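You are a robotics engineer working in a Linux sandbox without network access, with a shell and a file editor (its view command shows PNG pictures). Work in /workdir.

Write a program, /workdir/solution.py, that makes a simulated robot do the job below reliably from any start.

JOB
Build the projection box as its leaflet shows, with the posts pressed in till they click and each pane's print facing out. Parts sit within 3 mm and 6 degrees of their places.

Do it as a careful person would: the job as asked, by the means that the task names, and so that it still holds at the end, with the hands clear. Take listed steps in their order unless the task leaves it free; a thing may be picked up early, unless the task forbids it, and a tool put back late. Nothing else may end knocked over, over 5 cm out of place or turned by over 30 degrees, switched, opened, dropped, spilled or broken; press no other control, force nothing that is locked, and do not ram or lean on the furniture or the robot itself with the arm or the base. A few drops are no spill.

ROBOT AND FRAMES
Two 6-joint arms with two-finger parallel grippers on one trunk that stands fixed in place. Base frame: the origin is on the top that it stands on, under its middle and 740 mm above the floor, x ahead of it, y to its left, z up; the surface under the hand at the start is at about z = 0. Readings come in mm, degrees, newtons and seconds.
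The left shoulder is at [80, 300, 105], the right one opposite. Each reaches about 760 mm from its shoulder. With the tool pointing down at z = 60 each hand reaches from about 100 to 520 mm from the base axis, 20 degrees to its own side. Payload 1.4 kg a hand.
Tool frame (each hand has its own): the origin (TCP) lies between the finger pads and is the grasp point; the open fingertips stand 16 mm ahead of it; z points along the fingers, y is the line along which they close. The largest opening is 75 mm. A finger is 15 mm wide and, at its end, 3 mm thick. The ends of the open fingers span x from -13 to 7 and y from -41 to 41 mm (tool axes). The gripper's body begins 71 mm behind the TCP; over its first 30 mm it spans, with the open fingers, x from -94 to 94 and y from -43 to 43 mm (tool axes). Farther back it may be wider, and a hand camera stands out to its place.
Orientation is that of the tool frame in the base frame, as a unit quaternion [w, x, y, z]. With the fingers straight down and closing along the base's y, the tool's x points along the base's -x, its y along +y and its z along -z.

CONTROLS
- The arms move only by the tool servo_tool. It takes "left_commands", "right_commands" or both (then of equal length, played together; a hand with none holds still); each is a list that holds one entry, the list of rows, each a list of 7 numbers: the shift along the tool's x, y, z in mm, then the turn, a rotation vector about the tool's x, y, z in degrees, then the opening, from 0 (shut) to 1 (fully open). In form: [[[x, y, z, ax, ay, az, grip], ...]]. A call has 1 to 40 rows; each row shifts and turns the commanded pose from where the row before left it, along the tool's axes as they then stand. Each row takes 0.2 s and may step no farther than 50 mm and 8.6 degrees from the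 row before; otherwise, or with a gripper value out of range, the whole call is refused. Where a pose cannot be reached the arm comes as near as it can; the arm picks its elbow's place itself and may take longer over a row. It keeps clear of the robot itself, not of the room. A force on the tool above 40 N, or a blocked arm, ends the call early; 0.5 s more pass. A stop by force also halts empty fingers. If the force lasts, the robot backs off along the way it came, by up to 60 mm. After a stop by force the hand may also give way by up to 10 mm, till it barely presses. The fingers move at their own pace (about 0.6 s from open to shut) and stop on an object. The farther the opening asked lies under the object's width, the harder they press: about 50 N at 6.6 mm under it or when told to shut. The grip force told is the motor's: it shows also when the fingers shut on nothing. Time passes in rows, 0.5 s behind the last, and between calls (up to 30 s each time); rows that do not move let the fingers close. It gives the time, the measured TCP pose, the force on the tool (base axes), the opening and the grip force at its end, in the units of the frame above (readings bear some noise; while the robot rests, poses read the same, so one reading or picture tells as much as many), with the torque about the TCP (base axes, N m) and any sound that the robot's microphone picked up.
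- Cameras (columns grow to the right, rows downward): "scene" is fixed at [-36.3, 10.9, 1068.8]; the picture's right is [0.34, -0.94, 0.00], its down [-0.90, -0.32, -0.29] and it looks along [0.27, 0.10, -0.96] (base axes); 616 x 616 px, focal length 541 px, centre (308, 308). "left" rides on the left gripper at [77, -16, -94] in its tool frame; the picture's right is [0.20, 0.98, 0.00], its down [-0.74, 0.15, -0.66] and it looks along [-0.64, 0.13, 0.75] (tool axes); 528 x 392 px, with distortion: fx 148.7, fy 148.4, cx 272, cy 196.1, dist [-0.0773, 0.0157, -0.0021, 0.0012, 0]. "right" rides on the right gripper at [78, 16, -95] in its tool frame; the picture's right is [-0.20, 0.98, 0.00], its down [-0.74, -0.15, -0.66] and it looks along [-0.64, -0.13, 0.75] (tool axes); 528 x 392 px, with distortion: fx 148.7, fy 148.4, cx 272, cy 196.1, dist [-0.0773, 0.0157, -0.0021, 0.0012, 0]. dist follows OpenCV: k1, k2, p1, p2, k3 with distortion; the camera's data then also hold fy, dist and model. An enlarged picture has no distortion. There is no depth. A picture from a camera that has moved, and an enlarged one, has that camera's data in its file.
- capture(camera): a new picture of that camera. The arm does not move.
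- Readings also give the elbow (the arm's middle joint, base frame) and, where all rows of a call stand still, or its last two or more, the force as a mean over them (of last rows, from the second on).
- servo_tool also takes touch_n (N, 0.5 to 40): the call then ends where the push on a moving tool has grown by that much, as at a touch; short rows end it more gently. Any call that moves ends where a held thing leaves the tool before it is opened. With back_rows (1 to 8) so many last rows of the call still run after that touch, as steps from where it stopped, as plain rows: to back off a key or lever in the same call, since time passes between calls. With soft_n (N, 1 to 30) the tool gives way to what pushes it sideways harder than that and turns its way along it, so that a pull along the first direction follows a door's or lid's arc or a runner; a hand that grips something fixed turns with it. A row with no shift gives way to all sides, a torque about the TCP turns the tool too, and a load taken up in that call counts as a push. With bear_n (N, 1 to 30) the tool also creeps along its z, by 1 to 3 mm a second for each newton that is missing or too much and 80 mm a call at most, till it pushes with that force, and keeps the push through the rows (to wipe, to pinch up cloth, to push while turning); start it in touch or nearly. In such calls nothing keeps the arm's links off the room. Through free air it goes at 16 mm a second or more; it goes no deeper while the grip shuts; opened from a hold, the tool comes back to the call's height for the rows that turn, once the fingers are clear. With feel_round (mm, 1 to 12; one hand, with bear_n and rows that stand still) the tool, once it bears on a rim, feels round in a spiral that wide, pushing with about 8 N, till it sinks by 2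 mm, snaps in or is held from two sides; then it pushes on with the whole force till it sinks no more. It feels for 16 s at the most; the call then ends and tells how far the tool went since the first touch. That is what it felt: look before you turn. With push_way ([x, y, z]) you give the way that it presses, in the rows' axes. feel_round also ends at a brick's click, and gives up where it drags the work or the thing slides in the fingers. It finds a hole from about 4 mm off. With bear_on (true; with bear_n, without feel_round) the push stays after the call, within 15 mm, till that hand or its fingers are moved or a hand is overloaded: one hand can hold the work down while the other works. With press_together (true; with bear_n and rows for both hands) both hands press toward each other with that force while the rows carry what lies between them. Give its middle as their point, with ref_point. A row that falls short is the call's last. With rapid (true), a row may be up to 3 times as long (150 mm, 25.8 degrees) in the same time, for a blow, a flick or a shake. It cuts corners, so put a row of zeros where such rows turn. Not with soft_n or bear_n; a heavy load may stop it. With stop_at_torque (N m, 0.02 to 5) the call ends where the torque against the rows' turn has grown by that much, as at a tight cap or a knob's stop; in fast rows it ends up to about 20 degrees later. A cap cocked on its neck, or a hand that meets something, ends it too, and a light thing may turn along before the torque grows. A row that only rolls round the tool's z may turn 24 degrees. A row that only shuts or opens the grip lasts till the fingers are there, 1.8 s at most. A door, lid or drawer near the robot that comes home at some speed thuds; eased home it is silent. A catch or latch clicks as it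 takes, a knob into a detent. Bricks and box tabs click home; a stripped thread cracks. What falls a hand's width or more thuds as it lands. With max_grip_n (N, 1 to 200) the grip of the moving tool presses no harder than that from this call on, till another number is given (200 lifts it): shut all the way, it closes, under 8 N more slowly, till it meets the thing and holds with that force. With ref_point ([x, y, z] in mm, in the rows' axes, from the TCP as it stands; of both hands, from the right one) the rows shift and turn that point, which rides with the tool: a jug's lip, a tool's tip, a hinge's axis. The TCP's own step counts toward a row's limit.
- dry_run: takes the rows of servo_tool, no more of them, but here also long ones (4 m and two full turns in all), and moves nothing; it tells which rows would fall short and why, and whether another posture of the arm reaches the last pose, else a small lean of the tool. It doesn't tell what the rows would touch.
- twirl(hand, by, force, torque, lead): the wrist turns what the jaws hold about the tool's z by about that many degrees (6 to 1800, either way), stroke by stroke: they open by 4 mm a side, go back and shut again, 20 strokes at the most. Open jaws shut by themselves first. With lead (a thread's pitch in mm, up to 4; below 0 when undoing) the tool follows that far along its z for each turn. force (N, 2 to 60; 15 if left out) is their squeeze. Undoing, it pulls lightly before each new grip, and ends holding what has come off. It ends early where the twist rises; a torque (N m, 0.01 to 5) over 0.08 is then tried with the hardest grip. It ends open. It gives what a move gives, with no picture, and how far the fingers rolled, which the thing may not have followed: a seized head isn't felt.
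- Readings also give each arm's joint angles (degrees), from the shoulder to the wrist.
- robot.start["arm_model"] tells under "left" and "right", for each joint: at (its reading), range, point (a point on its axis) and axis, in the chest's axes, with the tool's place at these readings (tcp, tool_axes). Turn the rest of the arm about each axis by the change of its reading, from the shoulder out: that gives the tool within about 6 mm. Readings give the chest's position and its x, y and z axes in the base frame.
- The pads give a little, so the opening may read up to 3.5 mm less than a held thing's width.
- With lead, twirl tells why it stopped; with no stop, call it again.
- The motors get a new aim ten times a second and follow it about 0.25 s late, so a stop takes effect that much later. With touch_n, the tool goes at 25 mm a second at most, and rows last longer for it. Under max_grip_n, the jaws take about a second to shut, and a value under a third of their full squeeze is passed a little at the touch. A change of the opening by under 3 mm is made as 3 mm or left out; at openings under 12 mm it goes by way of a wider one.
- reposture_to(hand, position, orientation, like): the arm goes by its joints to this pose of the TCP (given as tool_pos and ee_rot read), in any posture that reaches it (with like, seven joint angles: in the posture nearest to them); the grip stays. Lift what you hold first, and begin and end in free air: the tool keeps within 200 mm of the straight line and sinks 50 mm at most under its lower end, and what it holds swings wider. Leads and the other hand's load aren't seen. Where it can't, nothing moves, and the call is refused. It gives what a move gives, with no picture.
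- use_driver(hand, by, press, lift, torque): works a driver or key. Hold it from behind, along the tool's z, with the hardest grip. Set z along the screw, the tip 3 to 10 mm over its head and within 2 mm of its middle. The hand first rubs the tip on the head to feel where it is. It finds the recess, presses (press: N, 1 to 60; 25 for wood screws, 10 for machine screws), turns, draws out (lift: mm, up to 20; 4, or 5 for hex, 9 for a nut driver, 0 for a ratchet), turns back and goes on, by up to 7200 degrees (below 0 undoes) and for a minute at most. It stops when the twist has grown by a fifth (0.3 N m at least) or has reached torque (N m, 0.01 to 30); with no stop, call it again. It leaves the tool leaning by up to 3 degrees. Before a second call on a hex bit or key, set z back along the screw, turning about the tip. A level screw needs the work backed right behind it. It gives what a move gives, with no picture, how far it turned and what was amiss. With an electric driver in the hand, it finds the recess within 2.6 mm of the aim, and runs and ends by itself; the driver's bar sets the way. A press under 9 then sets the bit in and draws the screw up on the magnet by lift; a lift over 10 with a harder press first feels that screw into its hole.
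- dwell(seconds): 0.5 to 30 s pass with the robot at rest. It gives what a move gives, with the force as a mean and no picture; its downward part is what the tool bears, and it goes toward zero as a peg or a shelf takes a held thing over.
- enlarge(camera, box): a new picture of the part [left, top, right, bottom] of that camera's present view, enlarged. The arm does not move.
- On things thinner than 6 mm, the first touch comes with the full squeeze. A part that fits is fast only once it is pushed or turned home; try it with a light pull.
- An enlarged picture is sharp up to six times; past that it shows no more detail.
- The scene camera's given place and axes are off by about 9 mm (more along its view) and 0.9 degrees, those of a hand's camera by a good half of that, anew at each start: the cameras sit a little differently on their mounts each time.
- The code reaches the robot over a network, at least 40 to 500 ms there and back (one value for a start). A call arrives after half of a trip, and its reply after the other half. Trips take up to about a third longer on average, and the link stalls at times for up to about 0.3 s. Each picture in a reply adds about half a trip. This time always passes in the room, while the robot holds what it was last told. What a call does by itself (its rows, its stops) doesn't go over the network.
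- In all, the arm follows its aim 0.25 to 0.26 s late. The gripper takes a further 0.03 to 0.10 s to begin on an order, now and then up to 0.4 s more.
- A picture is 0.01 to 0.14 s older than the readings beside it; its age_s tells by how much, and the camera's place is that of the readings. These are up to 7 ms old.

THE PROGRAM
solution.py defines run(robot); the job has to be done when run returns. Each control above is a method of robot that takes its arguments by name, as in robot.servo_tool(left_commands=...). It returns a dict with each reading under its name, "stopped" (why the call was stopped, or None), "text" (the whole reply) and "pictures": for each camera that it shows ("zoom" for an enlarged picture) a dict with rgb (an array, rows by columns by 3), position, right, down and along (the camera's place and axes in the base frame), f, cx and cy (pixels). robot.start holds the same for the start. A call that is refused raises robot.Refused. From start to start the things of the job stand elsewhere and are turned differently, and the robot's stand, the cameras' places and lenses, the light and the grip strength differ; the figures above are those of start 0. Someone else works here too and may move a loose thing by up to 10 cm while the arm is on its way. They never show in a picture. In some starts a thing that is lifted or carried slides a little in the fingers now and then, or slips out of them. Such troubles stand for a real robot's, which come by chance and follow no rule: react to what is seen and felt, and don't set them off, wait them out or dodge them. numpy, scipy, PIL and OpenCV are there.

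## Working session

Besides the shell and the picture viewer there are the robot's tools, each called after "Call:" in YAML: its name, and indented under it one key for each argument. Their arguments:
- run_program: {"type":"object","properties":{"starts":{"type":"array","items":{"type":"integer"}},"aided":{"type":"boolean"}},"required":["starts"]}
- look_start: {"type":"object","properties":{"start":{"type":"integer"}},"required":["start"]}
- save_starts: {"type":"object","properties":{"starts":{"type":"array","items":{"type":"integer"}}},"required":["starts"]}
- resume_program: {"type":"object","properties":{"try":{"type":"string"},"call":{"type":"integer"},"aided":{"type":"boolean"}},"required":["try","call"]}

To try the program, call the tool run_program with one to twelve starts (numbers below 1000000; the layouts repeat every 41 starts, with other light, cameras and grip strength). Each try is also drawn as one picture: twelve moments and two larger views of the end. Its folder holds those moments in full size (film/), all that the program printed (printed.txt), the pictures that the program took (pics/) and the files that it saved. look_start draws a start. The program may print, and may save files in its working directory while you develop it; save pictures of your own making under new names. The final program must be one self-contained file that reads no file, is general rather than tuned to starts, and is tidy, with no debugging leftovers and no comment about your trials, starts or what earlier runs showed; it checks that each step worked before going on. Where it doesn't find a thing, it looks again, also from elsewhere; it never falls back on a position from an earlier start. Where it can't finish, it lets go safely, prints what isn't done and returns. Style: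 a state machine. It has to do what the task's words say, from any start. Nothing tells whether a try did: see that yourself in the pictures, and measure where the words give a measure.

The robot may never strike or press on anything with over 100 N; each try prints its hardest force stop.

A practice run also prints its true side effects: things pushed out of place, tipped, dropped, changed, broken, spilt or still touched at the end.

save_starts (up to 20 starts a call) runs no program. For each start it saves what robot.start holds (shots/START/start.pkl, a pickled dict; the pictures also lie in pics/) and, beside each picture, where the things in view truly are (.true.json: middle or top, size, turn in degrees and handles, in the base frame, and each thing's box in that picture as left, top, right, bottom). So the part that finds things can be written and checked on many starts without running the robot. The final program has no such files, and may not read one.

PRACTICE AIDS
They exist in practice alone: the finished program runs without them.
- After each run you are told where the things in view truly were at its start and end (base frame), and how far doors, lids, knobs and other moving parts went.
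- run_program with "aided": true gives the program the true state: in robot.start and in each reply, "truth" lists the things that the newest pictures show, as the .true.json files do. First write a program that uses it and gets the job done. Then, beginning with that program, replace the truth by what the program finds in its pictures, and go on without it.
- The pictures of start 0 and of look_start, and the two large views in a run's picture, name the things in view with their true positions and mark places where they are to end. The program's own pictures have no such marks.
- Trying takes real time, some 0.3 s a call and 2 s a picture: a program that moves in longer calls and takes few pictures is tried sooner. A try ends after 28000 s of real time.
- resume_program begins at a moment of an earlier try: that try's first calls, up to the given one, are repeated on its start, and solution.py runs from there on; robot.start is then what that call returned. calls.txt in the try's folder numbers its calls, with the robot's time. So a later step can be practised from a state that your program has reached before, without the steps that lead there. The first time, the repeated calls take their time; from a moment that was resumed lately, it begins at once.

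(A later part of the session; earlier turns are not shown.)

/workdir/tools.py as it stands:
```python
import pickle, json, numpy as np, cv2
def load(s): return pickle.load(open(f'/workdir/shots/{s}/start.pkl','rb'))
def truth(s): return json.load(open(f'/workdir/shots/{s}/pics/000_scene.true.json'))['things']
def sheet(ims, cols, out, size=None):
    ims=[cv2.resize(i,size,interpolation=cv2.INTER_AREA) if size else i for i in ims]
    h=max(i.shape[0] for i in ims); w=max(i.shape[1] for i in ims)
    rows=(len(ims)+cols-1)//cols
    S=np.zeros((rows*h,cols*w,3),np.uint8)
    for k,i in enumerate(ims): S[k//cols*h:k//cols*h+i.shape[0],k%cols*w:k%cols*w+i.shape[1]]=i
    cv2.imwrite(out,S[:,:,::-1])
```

```bash
cd /workdir; python3 -c "
from tools import *
for s in list(range(9,46))+[82,83]:
    T={}
    for c in ['scene','left','right']:
      for t in json.load(open(f'/workdir/shots/{s}/pics/000_{c}.true.json'))['things']:
        T[(t['name'],tuple(t['centre']))]=t
    o=[]
    for (n,_),t in T.items():
        if n in('grooved post',): continue
        nn={'projection base':'base','orange step block':'blk','orange round boss':'boss','blue pane':'B','green pane':'G','yellow pane':'Y','parts board':'pb','projection box leaflet':'L'}.get(n,n)
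        if nn=='pb' and t['centre'][1]>0: continue
        if nn in 'BL': continue
        o.append('%s %d,%d,%d y%d%s'%(nn,*t['centre'],t.get('yaw',999),' t%d'%t['tilt'] if t.get('tilt') else ''))
    print(s,' | '.join(o))
"
```

```text
9 base 253,-210,15 y-159 | blk 159,-9,35 y115 | boss 137,165,20 y-93 | G 323,-525,57 y-86 t2 | Y 375,145,27 y78 | pb 265,-539,14 y-86 | red drape 517,610,21 y999
10 base 375,155,15 y-21 | blk 437,356,35 y173 | boss 199,438,28 y-35 | G 390,-166,57 y-86 t2 | Y 387,545,24 y-10 t5 | pb 332,-181,14 y-86
11 base 374,97,15 y97 | blk 233,317,35 y-134 | boss 189,471,28 y-109 | G 366,-156,57 y-88 t2 | Y 384,344,27 y-177 t6 | pb 308,-168,14 y-88
12 base 294,92,15 y163 | blk 282,492,35 y-165 | boss 122,461,14 y133 t90 | G 383,-263,57 y-90 t2 | Y 426,419,27 y-179 | pb 324,-274,14 y-90
13 base 264,157,15 y178 | blk 222,330,35 y99 | boss 299,611,20 y143 | G 382,-122,57 y-94 t2 | Y 370,428,27 y-92 | pb 323,-128,14 y-94
14 base 260,194,15 y86 | blk 181,580,35 y48 | boss 336,317,20 y-172 t180 | G 369,-133,57 y-96 t2 | Y 387,601,21 y-149 t5 | pb 310,-137,14 y-96
15 base 231,62,15 y-29 | blk 192,298,35 y-104 | boss 199,452,28 y-101 | G 406,-268,57 y-90 t4 | Y 397,416,27 y-10 | pb 349,-278,14 y-90
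16 base 242,126,15 y172 | blk 178,521,33 y20 t8 | boss 475,350,28 y-119 | G 390,-160,57 y-89 t2 | Y 396,496,27 y-170 | pb 332,-171,14 y-89
17 base 264,-170,15 y-152 | blk 159,55,35 y10 | boss 155,190,28 y-175 | G 333,-526,57 y-90 t2 | Y 355,183,27 y-149 | pb 274,-536,14 y-90 | red drape 517,610,21 y999
18 base 287,125,15 y-108 | blk 307,549,35 y12 | G 401,-197,57 y-87 t4 | Y 459,425,26 y-174 t7 | pb 345,-211,14 y-87
19 base 267,146,15 y174 | blk 186,411,35 y-62 | boss 493,445,28 y-178 | G 398,-138,57 y-90 t2 | Y 358,390,22 y-94 t6 | pb 339,-148,14 y-90
20 base 222,129,15 y85 | blk 177,611,32 y-93 t13 | boss 319,372,28 y75 | G 371,-141,57 y-88 t2 | Y 474,522,24 y12 t7 | pb 313,-152,14 y-88
21 base 385,129,15 y91 | blk 201,503,35 y134 | boss 255,338,20 y115 | G 374,-157,57 y-92 t2 | Y 478,533,22 y-167 t7 | pb 315,-165,14 y-92
22 base 312,-33,15 y-62 | blk 197,161,35 y-46 | boss 275,205,28 y-163 | G 393,-393,57 y-99 t2 | Y 477,324,24 y-167 t7 | pb 334,-394,14 y-99
23 base 329,167,15 y135 | blk 182,540,33 y-101 t12 | boss 349,366,28 y-59 | G 406,-169,57 y-89 t2 | Y 436,518,25 y33 t5 | pb 347,-179,14 y-89
24 base 252,45,15 y-40 | blk 198,261,35 y161 | boss 429,279,28 y-106 | G 393,-253,57 y-86 t2 | Y 336,443,25 y141 t5 | pb 335,-266,14 y-86
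25 base 271,133,15 y10 | blk 213,344,27 y-174 | boss 329,337,20 y88 | G 378,-159,57 y-84 t2 | Y 338,504,27 y-47 | pb 320,-174,14 y-84
26 base 336,165,15 y19 | blk 231,388,35 y104 | boss 215,610,28 y35 | G 385,-175,57 y-96 t2 | Y 461,501,25 y89 t7 | pb 326,-179,14 y-96
27 base 300,169,15 y-164 | blk 210,359,35 y163 | boss 186,551,28 y52 | G 376,-167,57 y-87 t2 | Y 382,521,24 y-164 t5 | pb 318,-180,14 y-87
28 base 302,168,15 y-142 | blk 208,442,35 y26 | boss 220,604,28 y38 | G 367,-179,57 y-93 t2 | Y 414,539,26 y-177 t6 | pb 308,-187,14 y-93
29 base 334,187,15 y-90 | blk 186,372,33 y-101 t13 | boss 264,561,28 y-175 | G 394,-145,57 y-96 t2 | Y 395,440,27 y-23 | pb 335,-149,14 y-96
30 base 336,-230,15 y78 | blk 142,82,35 y-172 t12 | boss 392,0,28 y38 | G 325,-542,57 y-92 t2 | Y 385,192,24 y-30 t5 | pb 266,-550,14 y-92 | red drape 517,610,21 y999
31 base 242,-144,15 y161 | blk 295,91,35 y44 | boss 195,93,28 y121 | G 376,-440,57 y-77 t2 | Y 447,214,26 y166 t7 | pb 321,-463,14 y-77 | red drape 567,660,21 y999
32 base 337,178,15 y115 | blk 219,493,35 y113 | boss 359,366,28 y-75 | G 375,-111,57 y-81 t2 | Y 395,520,27 y-13 | pb 319,-129,14 y-81
33 base 277,-179,15 y107 | blk 208,69,35 y-180 | boss 226,300,28 y103 | G 381,-488,57 y-89 t2 | Y 492,213,22 y-167 t7 | pb 323,-499,14 y-89 | red drape 567,660,21 y999
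34 base 261,131,15 y-57 | blk 191,615,33 y-68 t8 | boss 408,354,28 y68 | G 379,-154,57 y-92 t2 | Y 363,551,23 y-171 t5 | pb 320,-162,14 y-92
35 base 373,-148,15 y-112 | blk 253,47,34 y-82 t12 | boss 255,258,28 y-127 | G 366,-486,57 y-91 t2 | Y 389,123,24 y1 t6 | pb 307,-495,14 y-91 | red drape 567,660,21 y999
36 base 289,123,15 y-174 | blk 206,369,35 y86 | boss 196,583,28 y-54 | G 402,-161,57 y-95 t2 | Y 427,502,25 y-63 t7 | pb 342,-165,14 y-95
37 base 366,136,15 y89 | blk 212,611,33 y5 t16 | boss 189,436,28 y-132 | G 396,-159,57 y-88 t2 | Y 366,350,20 y106 t6 | pb 338,-171,14 y-88
38 base 333,116,15 y179 | blk 242,374,35 y20 | boss 314,395,28 y64 | G 382,-157,57 y-98 t2 | Y 419,545,27 y119 | pb 322,-158,14 y-98
39 base 361,133,15 y84 | blk 176,402,33 y23 t8 | boss 497,369,28 y38 | G 395,-171,57 y-82 t2 | Y 390,507,27 y97 | pb 339,-189,14 y-82
40 base 322,-199,15 y157 | blk 148,36,35 y-161 | boss 415,13,28 y88 | G 337,-534,57 y-98 t2 | Y 315,226,20 y-111 t5 | pb 277,-536,14 y-98 | red drape 517,610,21 y999
41 base 217,118,15 y-81 | boss 326,329,28 y105 | G 391,-197,57 y-95 t2 | Y 346,542,23 y-139 t5 | pb 332,-201,14 y-95
42 base 262,167,15 y-45 | blk 343,400,35 y-153 | boss 191,373,28 y86 | G 375,-146,57 y-80 t2 | Y 406,582,23 y133 t5 | pb 319,-166,14 y-80
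43 base 281,103,15 y101 | blk 197,561,35 y108 t13 | boss 203,419,28 y-135 | G 381,-223,57 y-101 t2 | Y 425,476,25 y126 t5 | pb 322,-221,14 y-101
44 base 206,60,15 y-91 | blk 272,242,35 y-136 t11 | boss 198,382,28 y17 | G 394,-247,57 y-81 t2 | Y 419,305,25 y171 t6 | pb 338,-266,14 y-81
45 base 203,38,15 y147 | boss 230,161,14 y-93 t90 | G 393,-258,57 y-89 t2 | Y 305,495,19 y114 | pb 335,-269,14 y-89
82 base 217,118,15 y-81 | blk 189,394,35 y-72 | boss 326,329,28 y105 | G 391,-197,57 y-95 t2 | Y 346,542,23 y-139 t5 | pb 332,-201,14 y-95
83 base 262,167,15 y-45 | blk 343,400,35 y-153 | boss 191,373,28 y86 | G 375,-146,57 y-80 t2 | Y 406,582,23 y133 t5 | pb 319,-166,14 y-80
```

```bash
cd /workdir; cat > solution.py <<'E'
import numpy as np, cv2, json
def proj(p, X):
    d=np.asarray(X,float)-p['position']
    return np.array([p['cx']+p['f']*d@p['right']/(d@p['along']), p['cy']+p['f']*d@p['down']/(d@p['along'])]), d@p['along']
def run(robot):
    s=robot.start
    print(s.keys())
    print(json.dumps(s['truth'])[:3000])
    p=s['pictures']['scene']
    th=s['truth']['things'] if isinstance(s['truth'],dict) else s['truth']
    for t in th:
        if t['name']=='projection box leaflet':
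            b=t['box']
            r=robot.enlarge(camera='scene',box=b)
            print({k:v for k,v in r['pictures']['zoom'].items() if k!='rgb'}, r['pictures']['zoom']['rgb'].shape, r['text'])
            w=(b[2]-b[0]); h=b[3]-b[1]
            for i in range(3):
                for j in range(2):
                    x=b[0]+w*(i+.5)/3; y=b[1]+h*(j+.5)/2
                    robot.enlarge(camera='scene',box=[int(x-55),int(max(0,y-55)),int(x+55),int(y+55)])
        elif t['name']!='parts board' and 'box' in t:
            u,d=proj(p,t['centre'])
            R=max(t['size'])*0.75*p['f']/d
            R=max(R,25)
            robot.enlarge(camera='scene',box=[int(max(0,u[0]-R)),int(max(0,u[1]-R)),int(min(616,u[0]+R)),int(min(616,u[1]+R))])
E
```

```text
(no output)
```

Call:
run_program:
  starts: [2]
  aided: true

```text
start 2: the program crashed; ended at 0 s after 0 calls; force stops 0; side effects: none; picture: runs/005_start2/film.png
truly, at the start (base frame, mm): projection base middle [281.0, 103.0, 15.0], turned 101.0 degrees; orange step block middle [197.0, 561.0, 35.0], turned 108.0 degrees; orange round boss middle [203.0, 419.0, 28.0], turned -135.0 degrees; blue pane middle [298.0, -206.0, 57.0], turned -101.0 degrees; green pane middle [381.0, -223.0, 57.0], turned -101.0 degrees; yellow pane middle [425.0, 476.0, 25.0], turned 126.0 degrees; grooved post middle [227.0, -110.0, 70.0], turned -101.0 degrees; grooved post middle [215.0, -169.0, 70.0], turned -101.0 degrees; grooved post middle [203.0, -228.0, 70.0], turned -101.0 degrees; grooved post middle [191.0, -287.0, 70.0], turned -101.0 degrees; parts board middle [322.0, -221.0, 14.0], turned -101.0 degrees; parts board middle [356.0, 425.0, 13.0], turned -90.0 degrees; projection box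 leaflet middle [626.0, 110.0, 133.0], turned -90.0 degrees
truly, at the end (base frame, mm): projection base middle [281.0, 103.0, 15.0], turned 101.0 degrees; orange step block middle [197.0, 561.0, 35.0], turned 108.0 degrees; orange round boss middle [203.0, 419.0, 28.0], turned -135.0 degrees; blue pane middle [298.0, -206.0, 57.0], turned -101.0 degrees; green pane middle [381.0, -223.0, 57.0], turned -101.0 degrees; yellow pane middle [425.0, 476.0, 25.0], turned 126.0 degrees; grooved post middle [227.0, -110.0, 70.0], turned -101.0 degrees; grooved post middle [215.0, -169.0, 70.0], turned -101.0 degrees; grooved post middle [203.0, -228.0, 70.0], turned -101.0 degrees; grooved post middle [191.0, -287.0, 70.0], turned -101.0 degrees; parts board middle [322.0, -221.0, 14.0], turned -101.0 degrees; parts board middle [356.0, 425.0, 13.0], turned -90.0 degrees; projection box leaflet middle [626.0, 110.0, 133.0], turned -90.0 degrees
_force', 'left_wrist_torque', 'left_width', 'left_finger_force', 'left_joint angles', 'left_elbow', 'right_tool_pos', 'right_ee_rot', 'right_ft_force', 'right_wrist_torque', 'right_width', 'right_finger_force', 'right_joint angles', 'right_elbow', 'chest position', 'chest axes', 'truth', 'pictures', 'arm_model'])
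[{"name": "projection base", "centre": [281.0, 103.0, 15.0], "size": [200.0, 200.0, 30.0], "yaw": 101.0, "tilt": 0, "foot_top_z": [0.0, 30.0]}, {"name": "orange step block", "centre": [197.0, 561.0, 35.0], "size": [72.0, 48.0, 54.0], "yaw": 108.0, "tilt": 13, "foot_top_z": [0.0, 69.0]}, {"name": "orange round boss", "centre": [203.0, 419.0, 28.0], "size": [28.0, 28.0, 40.0], "yaw": -135.0, "tilt": 0, "foot_top_z": [8.0, 48.0]}, {"name": "blue pane", "centre": [298.0, -206.0, 57.0], "size": [119.0, 7.0, 98.0], "yaw": -101.0, "tilt": 2, "foot_top_z": [8.0, 106.0]}, {"name": "green pane", "centre": [381.0, -223.0, 57.0], "size": [119.0, 7.0, 98.0], "yaw": -101.0, "tilt": 2, "foot_top_z": [8.0, 106.0]}, {"name": "yellow pane", "centre": [425.0, 476.0, 25.0], "size": [158.0, 158.0, 21.0], "yaw": 126.0, "tilt": 5, "foot_top_z": [5.0, 45.0]}, {"name": "grooved post", "centre": [227.0, -110.0, 70.0], "size": [20.0, 20.0, 124.0], "yaw": -101.0, "tilt": 0, "foot_top_z": [8.0, 132.0]}, {"name": "grooved post", "centre": [215.0, -169.0, 70.0], "size": [20.0, 20.0, 124.0], "yaw": -101.0, "tilt": 0, "foot_top_z": [8.0, 132.0]}, {"name": "grooved post", "centre": [203.0, -228.0, 70.0], "size": [20.0, 20.0, 124.0], "yaw": -101.0, "tilt": 0, "foot_top_z": [8.0, 132.0]}, {"name": "grooved post", "centre": [191.0, -287.0, 70.0], "size": [20.0, 20.0, 124.0], "yaw": -101.0, "tilt": 0, "foot_top_z": [8.0, 132.0]}, {"name": "parts board", "centre": [322.0, -221.0, 14.0], "size": [260.0, 320.0, 28.0], "yaw": -101.0, "tilt": 0, "foot_top_z": [0.0, 28.0]}, {"name": "parts board", "centre": [356.0, 425.0, 13.0], "size": [260.0, 320.0, 26.0], "yaw": -90.0, "tilt": 0, "foot_top_z": [0.0, 26.0]}, {"name": "projection box leaflet", "centre": [626.0, 110.0, 133.0], "size": [420.0, 193.0, 265.0], "yaw":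 -90.0, "tilt": 0, "foot_top_z": [0.0, 265.0]}]
Traceback (most recent call last):
  File "solution.py", line 13, in run
    b=t['box']
      ~^^^^^^^
KeyError: 'box'
```

```bash
cd /workdir; cat > solution.py <<'E'
import numpy as np, cv2, json
def proj(p, X):
    d=np.asarray(X,float)-p['position']
    return np.array([p['cx']+p['f']*d@p['right']/(d@p['along']), p['cy']+p['f']*d@p['down']/(d@p['along'])]), d@p['along']
def run(robot):
    s=robot.start
    p=s['pictures']['scene']
    th=s['truth']
    for t in th:
        u,d=proj(p,t['centre'])
        if t['name']=='projection box leaflet':
            b=[int(u[0]-135),int(max(0,u[1]-110)),int(u[0]+135),int(u[1]+110)]
            r=robot.enlarge(camera='scene',box=b)
            print({k:v for k,v in r['pictures']['zoom'].items() if k!='rgb'}, r['pictures']['zoom']['rgb'].shape, r['text'])
            w=(b[2]-b[0]); h=b[3]-b[1]
            for i in range(3):
                for j in range(2):
                    x=b[0]+w*(i+.5)/3; y=b[1]+h*(j+.5)/2
                    robot.enlarge(camera='scene',box=[int(x-55),int(max(0,y-55)),int(x+55),int(y+55)])
        elif t['name']!='parts board':
            R=max(t['size'])*0.75*p['f']/d
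            R=max(R,25)
            robot.enlarge(camera='scene',box=[int(max(0,u[0]-R)),int(max(0,u[1]-R)),int(min(616,u[0]+R)),int(min(616,u[1]+R))])
E
```

```text
(no output)
```

Call:
run_program:
  starts: [2]
  aided: true

```text
start 2: the program ran to its end; ended at 5 s after 17 calls; force stops 0; side effects: none; picture: runs/006_start2/film.png
truly, at the start (base frame, mm): projection base middle [281.0, 103.0, 15.0], turned 101.0 degrees; orange step block middle [197.0, 561.0, 35.0], turned 108.0 degrees; orange round boss middle [203.0, 419.0, 28.0], turned -135.0 degrees; blue pane middle [298.0, -206.0, 57.0], turned -101.0 degrees; green pane middle [381.0, -223.0, 57.0], turned -101.0 degrees; yellow pane middle [425.0, 476.0, 25.0], turned 126.0 degrees; grooved post middle [227.0, -110.0, 70.0], turned -101.0 degrees; grooved post middle [215.0, -169.0, 70.0], turned -101.0 degrees; grooved post middle [203.0, -228.0, 70.0], turned -101.0 degrees; grooved post middle [191.0, -287.0, 70.0], turned -101.0 degrees; parts board middle [322.0, -221.0, 14.0], turned -101.0 degrees; parts board middle [356.0, 425.0, 13.0], turned -90.0 degrees; projection box leaflet middle [626.0, 110.0, 133.0], turned -90.0 degrees
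truly, at the end (base frame, mm): projection base middle [281.0, 103.0, 15.0], turned 101.0 degrees; orange step block middle [197.0, 561.0, 35.0], turned 108.0 degrees; orange round boss middle [203.0, 419.0, 28.0], turned -135.0 degrees; blue pane middle [298.0, -206.0, 57.0], turned -101.0 degrees; green pane middle [381.0, -223.0, 57.0], turned -101.0 degrees; yellow pane middle [425.0, 476.0, 25.0], turned 126.0 degrees; grooved post middle [227.0, -110.0, 70.0], turned -101.0 degrees; grooved post middle [215.0, -169.0, 70.0], turned -101.0 degrees; grooved post middle [203.0, -228.0, 70.0], turned -101.0 degrees; grooved post middle [191.0, -287.0, 70.0], turned -101.0 degrees; parts board middle [322.0, -221.0, 14.0], turned -101.0 degrees; parts board middle [356.0, 425.0, 13.0], turned -90.0 degrees; projection box leaflet middle [626.0, 110.0, 133.0], turned -90.0 degrees
{'position': array([ -52.5,  252.3, 1415.8]), 'right': array([-0.363 , -0.9318,  0.    ]), 'down': array([-0.9083,  0.3539, -0.2229]), 'along': array([ 0.2076, -0.0809, -0.9749]), 'f': 1766.0, 'cx': 451.7, 'cy': 702.7, 'age_s': 0.037} (616, 616, 3) 2.28 times; it has an f, cx and cy of its own
```

```bash
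cd /workdir; ls runs/006_start2 runs/006_start2/*/; cat runs/006_start2/calls.txt; python3 -c "
from tools import *
import glob
f=sorted(glob.glob('runs/006_start2/pics/*zoom.png'))
ims=[cv2.imread(x)[:,:,::-1] for x in f]
sheet(ims[:6],3,'tmp/a.png'); sheet(ims[6:12],3,'tmp/b.png'); sheet(ims[12:],3,'tmp/c.png')
"
```

```text
runs/006_start2:
calls.txt
film
film.png
pics
printed.txt
solution.py

runs/006_start2/film/:
00_0s.png
01_0s.png
02_0s.png
03_0s.png
04_0s.png
05_0s.png
06_5s.png
07_5s.png
08_5s.png
09_5s.png
10_5s.png
11_5s.png

runs/006_start2/pics/:
000_left.json
000_left.png
000_right.json
000_right.png
000_scene.json
000_scene.png
001_zoom.json
001_zoom.png
002_zoom.json
002_zoom.png
003_zoom.json
003_zoom.png
004_zoom.json
004_zoom.png
005_zoom.json
005_zoom.png
006_zoom.json
006_zoom.png
007_zoom.json
007_zoom.png
008_zoom.json
008_zoom.png
009_zoom.json
009_zoom.png
010_zoom.json
010_zoom.png
011_zoom.json
011_zoom.png
012_zoom.json
012_zoom.png
013_zoom.json
013_zoom.png
014_zoom.json
014_zoom.png
015_zoom.json
015_zoom.png
016_zoom.json
016_zoom.png
017_zoom.json
017_zoom.png
1 0.1 s enlarge
2 0.4 s enlarge
3 0.7 s enlarge
4 1.0 s enlarge
5 1.3 s enlarge
6 1.6 s enlarge
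7 2.0 s enlarge
8 2.3 s enlarge
9 2.6 s enlarge
10 2.9 s enlarge
11 3.2 s enlarge
12 3.4 s enlarge
13 3.7 s enlarge
14 4.0 s enlarge
15 4.3 s enlarge
16 4.6 s enlarge
17 4.9 s enlarge
```

View /workdir/runs/006_start2/film.png

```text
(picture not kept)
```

View /workdir/tmp/a.png

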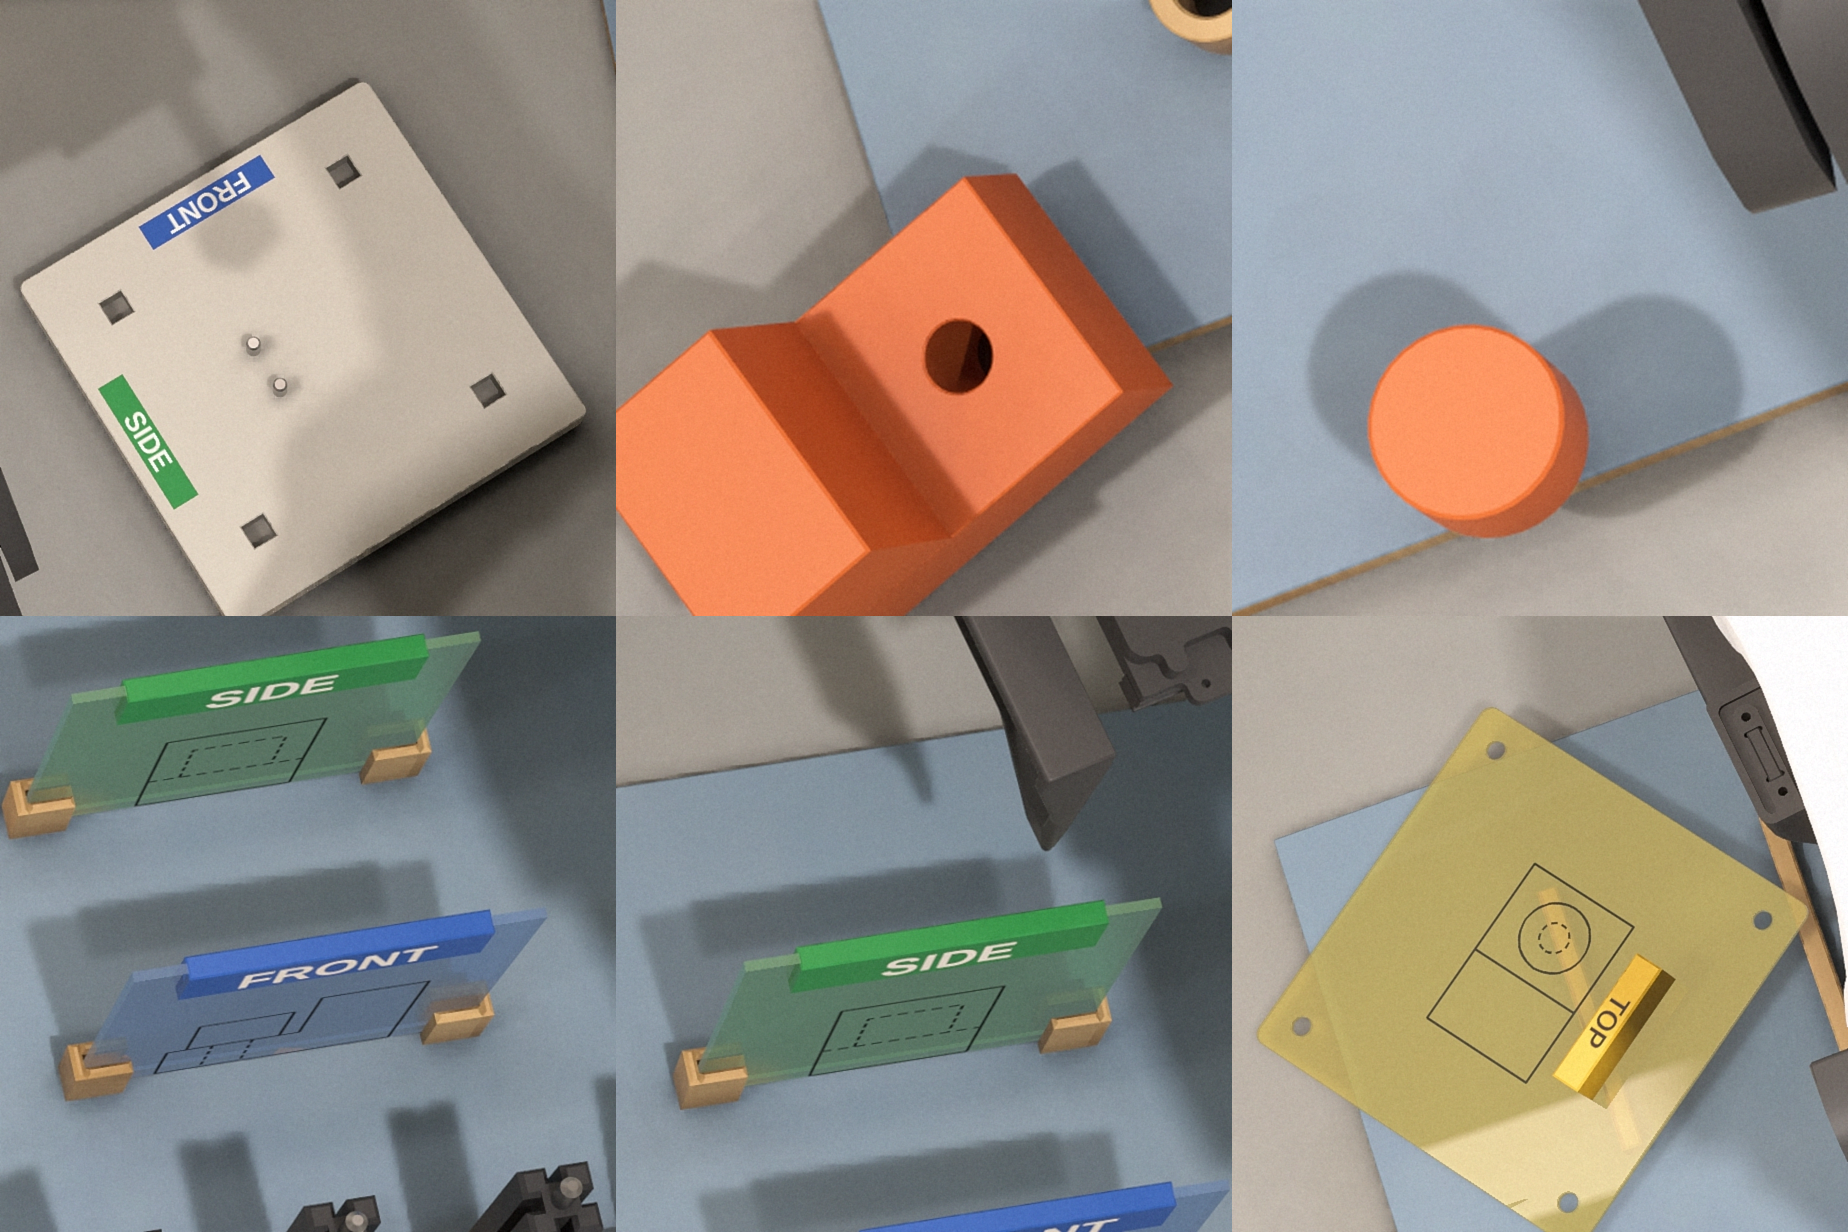

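View /workdir/tmp/b.png

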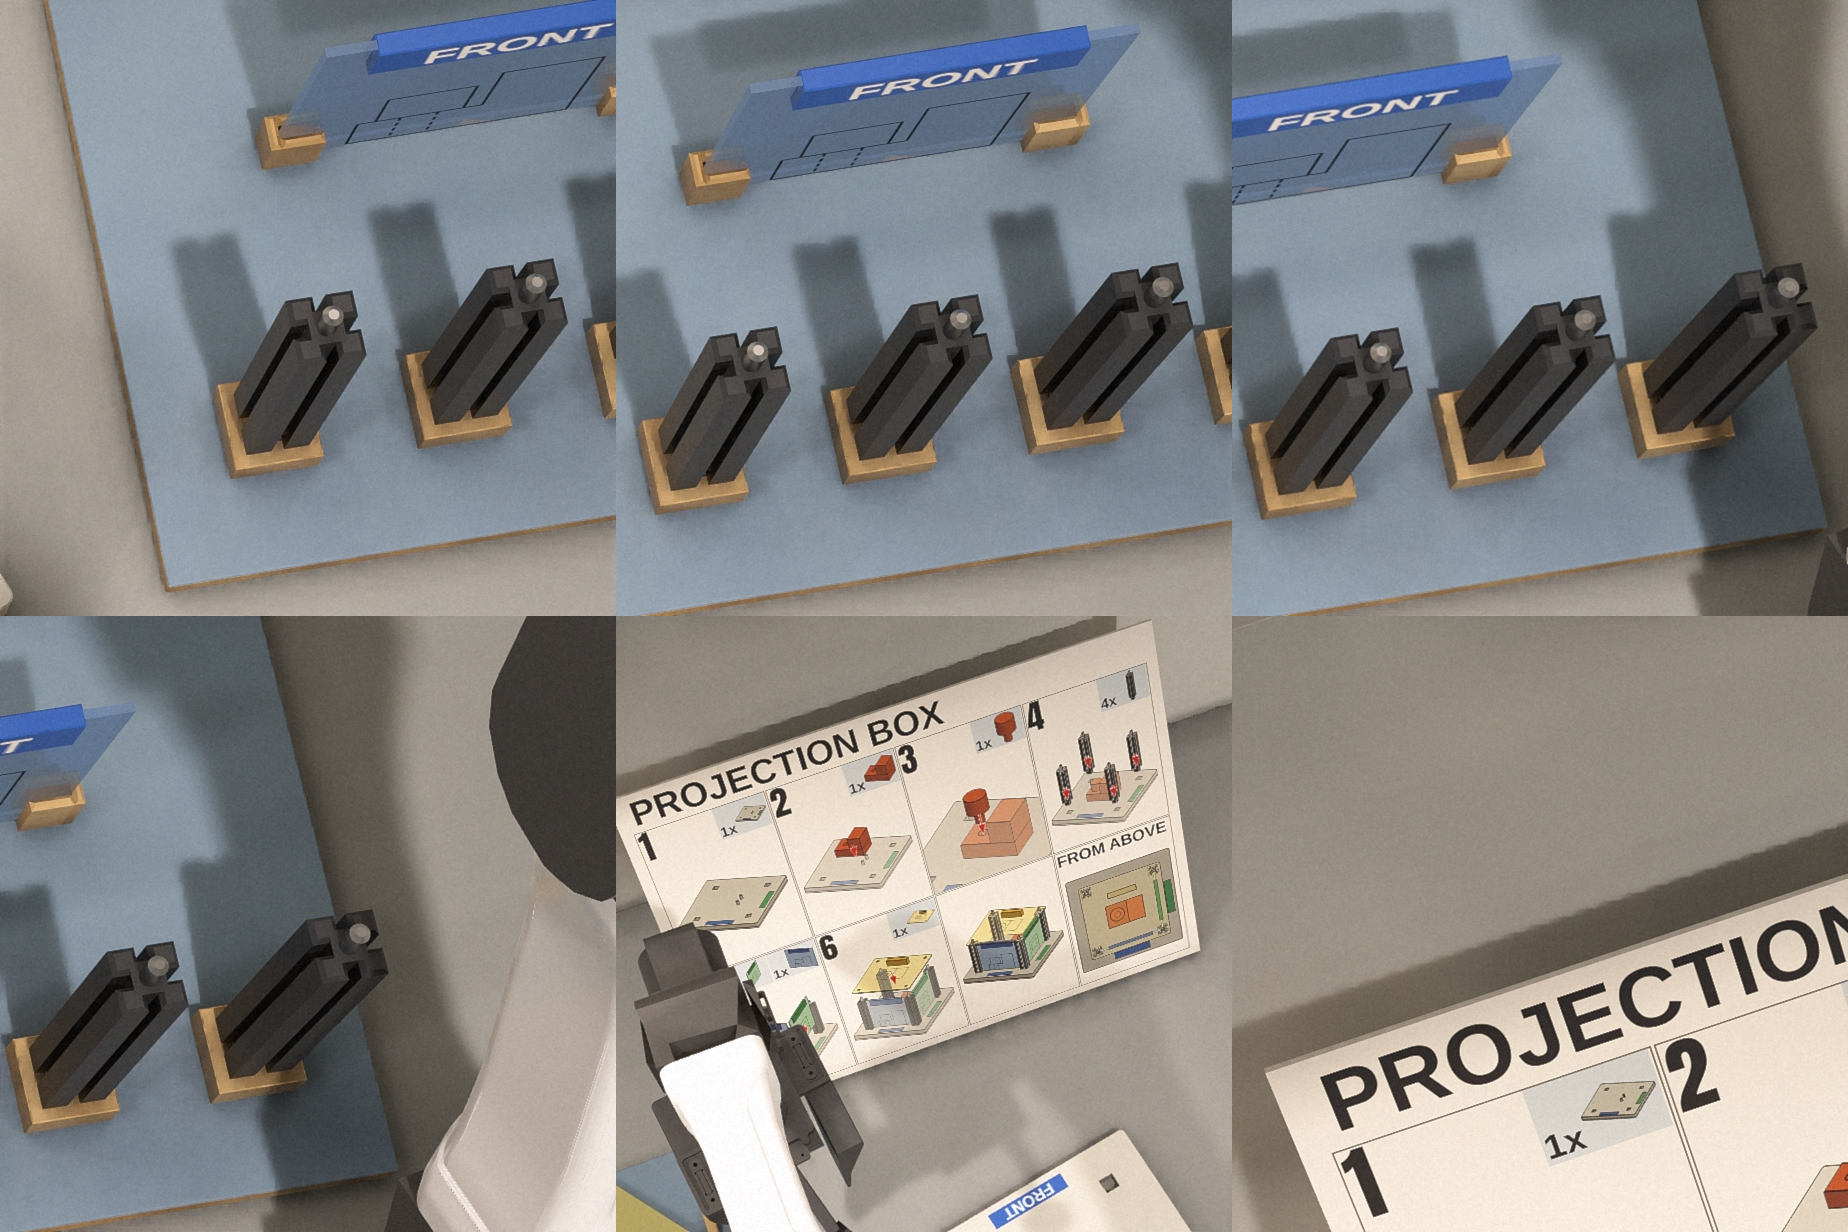

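View /workdir/tmp/c.png

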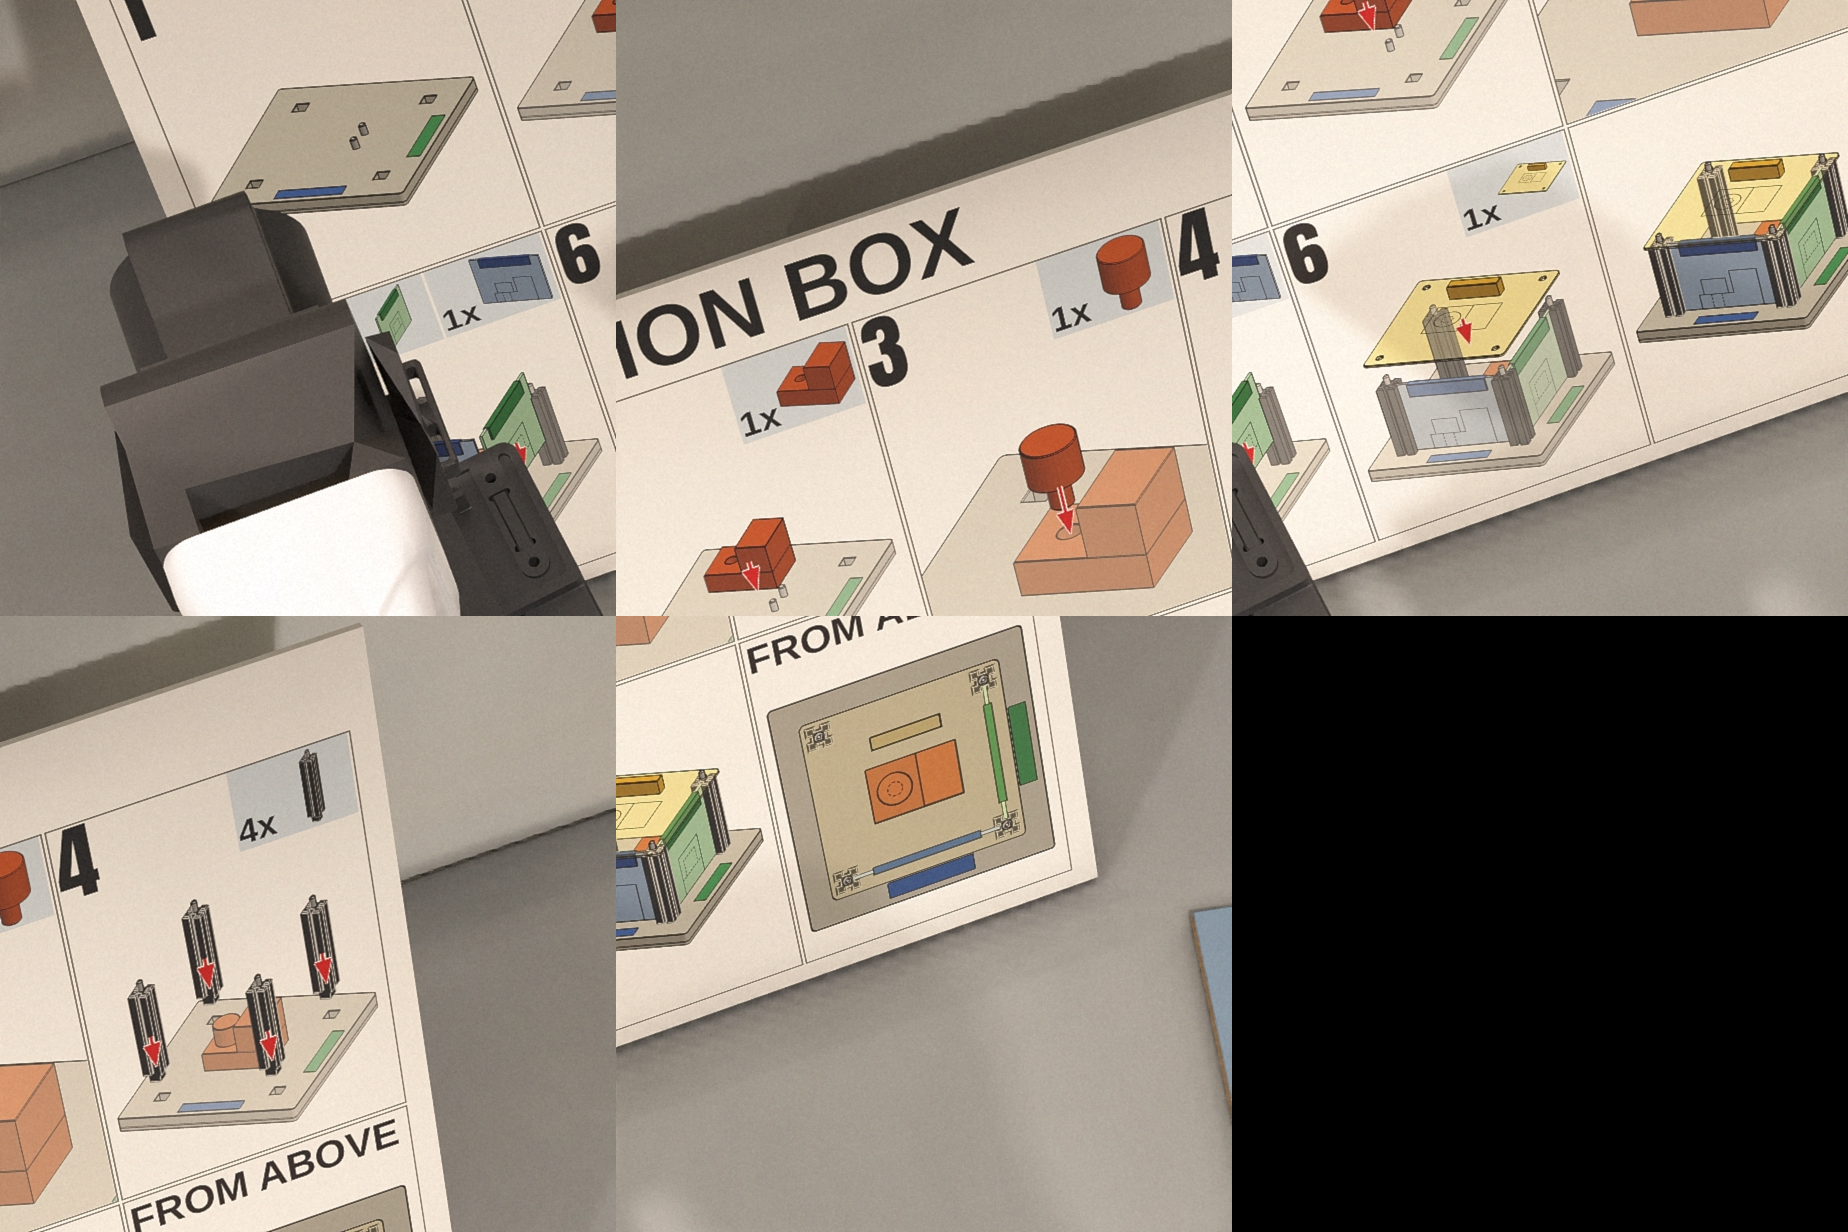

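```bash
cd /workdir; cat > lib.py <<'E'
import numpy as np, cv2, pickle, os
from scipy.spatial.transform import Rotation
np.set_printoptions(precision=2,suppress=True,linewidth=170)
def rot(v): return Rotation.from_rotvec(np.radians(np.asarray(v,float))).as_matrix()
def rotvec(R): return np.degrees(Rotation.from_matrix(R).as_rotvec())
def rx(a): return rot([a,0,0])
def ry(a): return rot([0,a,0])
def rz(a): return rot([0,0,a])
def pose(p=(0,0,0),R=None):
    T=np.eye(4); T[:3,3]=p
    if R is not None: T[:3,:3]=R
    return T
def inv(T):
    return pose(-T[:3,:3].T@T[:3,3],T[:3,:3].T)
def apply(T,X): return np.asarray(X,float)@T[:3,:3].T+T[:3,3]
def tool(r,h):
    w,x,y,z=r[h+'_ee_rot']
    return pose(r[h+'_tool_pos'],Rotation.from_quat([x,y,z,w]).as_matrix())
def joints(r,h): return np.array(r[h+'_joint angles'])[[0,1,3,4,5,6]]
DOWN=np.diag([-1.,1,-1])
SIDE={'left':1,'right':-1}
LIM=np.array([[-148,173],[-88,118],[2,175],[-88,88],[2,178],[-118,118.]])
def fk(h,q,links=False):
    s=SIDE[h]
    R1=rz(-s*q[0]); sh=np.array([60,300*s,105])+R1@[20,0,0]
    R2=R1@ry(q[1]); el=sh+R2@[0,0,264]
    R3=R2@ry(q[2]-90); wr=el+R3@[245,0,60]
    R4=R3@ry(q[3]-90); wc=wr+R4@[0,0,-74]
    R=R4@rx(s*(q[4]-90))@rz(s*q[5])@DOWN
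    T=pose(wc+R@[44,0,166.3],R)
    return (T,np.array([sh,el,wr,wc])) if links else T
def ik(h,T):
    s=SIDE[h]; R=T[:3,:3]
    wc=T[:3,3]-R@[44,0,166.3]-[60,300*s,105]
    a=np.degrees(np.arctan2(wc[1],wc[0]))
    M=rz(-a)@R@DOWN
    b=np.degrees(np.arcsin(np.clip(-M[1,2],-1,1)))
    pitch=np.degrees(np.arctan2(M[0,2],M[2,2])); c=np.degrees(np.arctan2(M[1,0],M[1,1]))
    x=np.hypot(wc[0],wc[1])-20+74*np.sin(np.radians(pitch)); z=wc[2]+74*np.cos(np.radians(pitch))
    L1,L2=264,np.hypot(245,60); d=np.hypot(x,z)
    k=(d*d-L1*L1-L2*L2)/(2*L1*L2)
    if abs(k)>1: return None
    e=np.arccos(k)
    q2=np.degrees(np.arctan2(x,z)-np.arctan2(L2*np.sin(e),L1+L2*k))
    q3=np.degrees(e+np.arctan2(60,245))
    return np.array([-s*a,q2,q3,(pitch-q2-q3+180+180)%360-180,90+s*b,s*c])
def margin(q):
    return -999 if q is None else float(np.minimum(q-LIM[:,0],LIM[:,1]-q).min())
def campose(p):
    R=np.array([p['right'],p['down'],p['along']],float).T
    u,_,v=np.linalg.svd(R)
    return pose(p['position'],u@v)
def project(p,Xc):
    Xc=np.asarray(Xc,float)
    x=Xc[...,0]/Xc[...,2]; y=Xc[...,1]/Xc[...,2]
    if p.get('dist') is not None:
        k1,k2,p1,p2,k3=p['dist']; r=x*x+y*y; g=1+k1*r+k2*r*r+k3*r**3
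        x,y=x*g+2*p1*x*y+p2*(r+2*x*x), y*g+p1*(r+2*y*y)+2*p2*x*y
    return np.stack([p['cx']+p['f']*x,p['cy']+p.get('fy',p['f'])*y],-1)
def rows_to(A,B,grip,step=25,turn=6,n=None):
    v=rotvec(A[:3,:3].T@B[:3,:3]); d=B[:3,3]-A[:3,3]
    n=n or max(1,int(np.ceil(max(np.linalg.norm(d)/step,np.linalg.norm(v)/turn))))
    return [list(map(float,[*( (A[:3,:3]@rot(v*i/n)).T@d/n),*(v/n),grip])) for i in range(n)]
def rows_via(Ts,grip):
    out=[]
    for A,B in zip(Ts,Ts[1:]): out+=rows_to(A,B,grip,45,8)
    return out
def diff(A,B):
    return np.r_[B[:3,3]-A[:3,3], rotvec(B[:3,:3]@A[:3,:3].T)]
E
python3 -c "
from lib import *; from tools import *
for s in [0,1,5]:
  d=load(s)
  for h in ['left','right']:
    q=joints(d,h); T=tool(d,h); print(diff(fk(h,q),T), ik(h,T)-q)
q=np.array([20,30,60,40,60,-70.])
for h in ['left','right']: print(ik(h,fk(h,q)))
"
cat > solution.py <<'E'
import sys, os
print(os.getcwd(), os.listdir('.'))
sys.path.insert(0,'/workdir')
from lib import *
def run(robot):
    r=robot.start; h='right'
    T0=tool(r,h)
    def go(rows,**k):
        r=robot.servo_tool(right_commands=[rows],**k)
        T=tool(r,h)
        print('%.1f'%r['t'],np.array(rows).sum(0)[:6],'->',diff(T0,T),'F',np.array(r[h+'_ft_force']),r['stopped'],list(r.get('pictures',{}).keys()), 'fk',diff(fk(h,joints(r,h)),T)[:3])
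        return r
    r=go([[0,0,0,0,0,0,1]]); print(r['text'])
    go([[0,0,0,0,0,0,1]])
    go([[0,0,-20,0,0,0,1]])
    go([[0,0,0,0,0,0,1]])
    go([[0,0,0,0,0,0,1]]*5)
    for ax in range(3):
        for sg in (1,-1):
            for i in range(6):
                row=[0,0,0,0,0,0,1]; row[ax]=sg*1.0
                go([row])
    for ax in range(3,6):
        for sg in (1,-1):
            for i in range(4):
                row=[0,0,0,0,0,0,1]; row[ax]=sg*1.0
                go([row])
    go([[20,0,0,0,0,0,1]]*3)
    go([[0,0,0,0,0,0,1]])
    go([[0,20,0,0,0,0,1]]*3)
    go([[0,0,0,0,0,0,1]])
    go([[0,-20,0,0,0,0,1]]*3)
    go([[-20,0,0,0,0,0,1]]*3)
E
```

```text
[-0.19 -0.33  0.17 -0.01  0.01  0.02] [ 0.04 -0.04  0.01  0.03 -0.01  0.06]
[ 0.51  0.31  0.06 -0.02 -0.15 -0.03] [ 0.05 -0.02 -0.01 -0.12  0.02  0.08]
[-0.16  0.19  0.3   0.04  0.02  0.13] [-0.03 -0.01 -0.05  0.08  0.04  0.1 ]
[-0.06 -0.29  0.17 -0.01 -0.05 -0.14] [-0.06 -0.06  0.04 -0.03  0.01  0.08]
[-0.08 -0.1   0.58  0.03  0.01  0.03] [ 0.02 -0.   -0.13  0.14  0.03  0.05]
[ 0.01  0.26  0.22 -0.02 -0.08 -0.03] [ 0.05 -0.07  0.04 -0.04  0.02  0.08]
[ 20.  30.  60.  40.  60. -70.]
[ 20.  30.  60.  40.  60. -70.]
```

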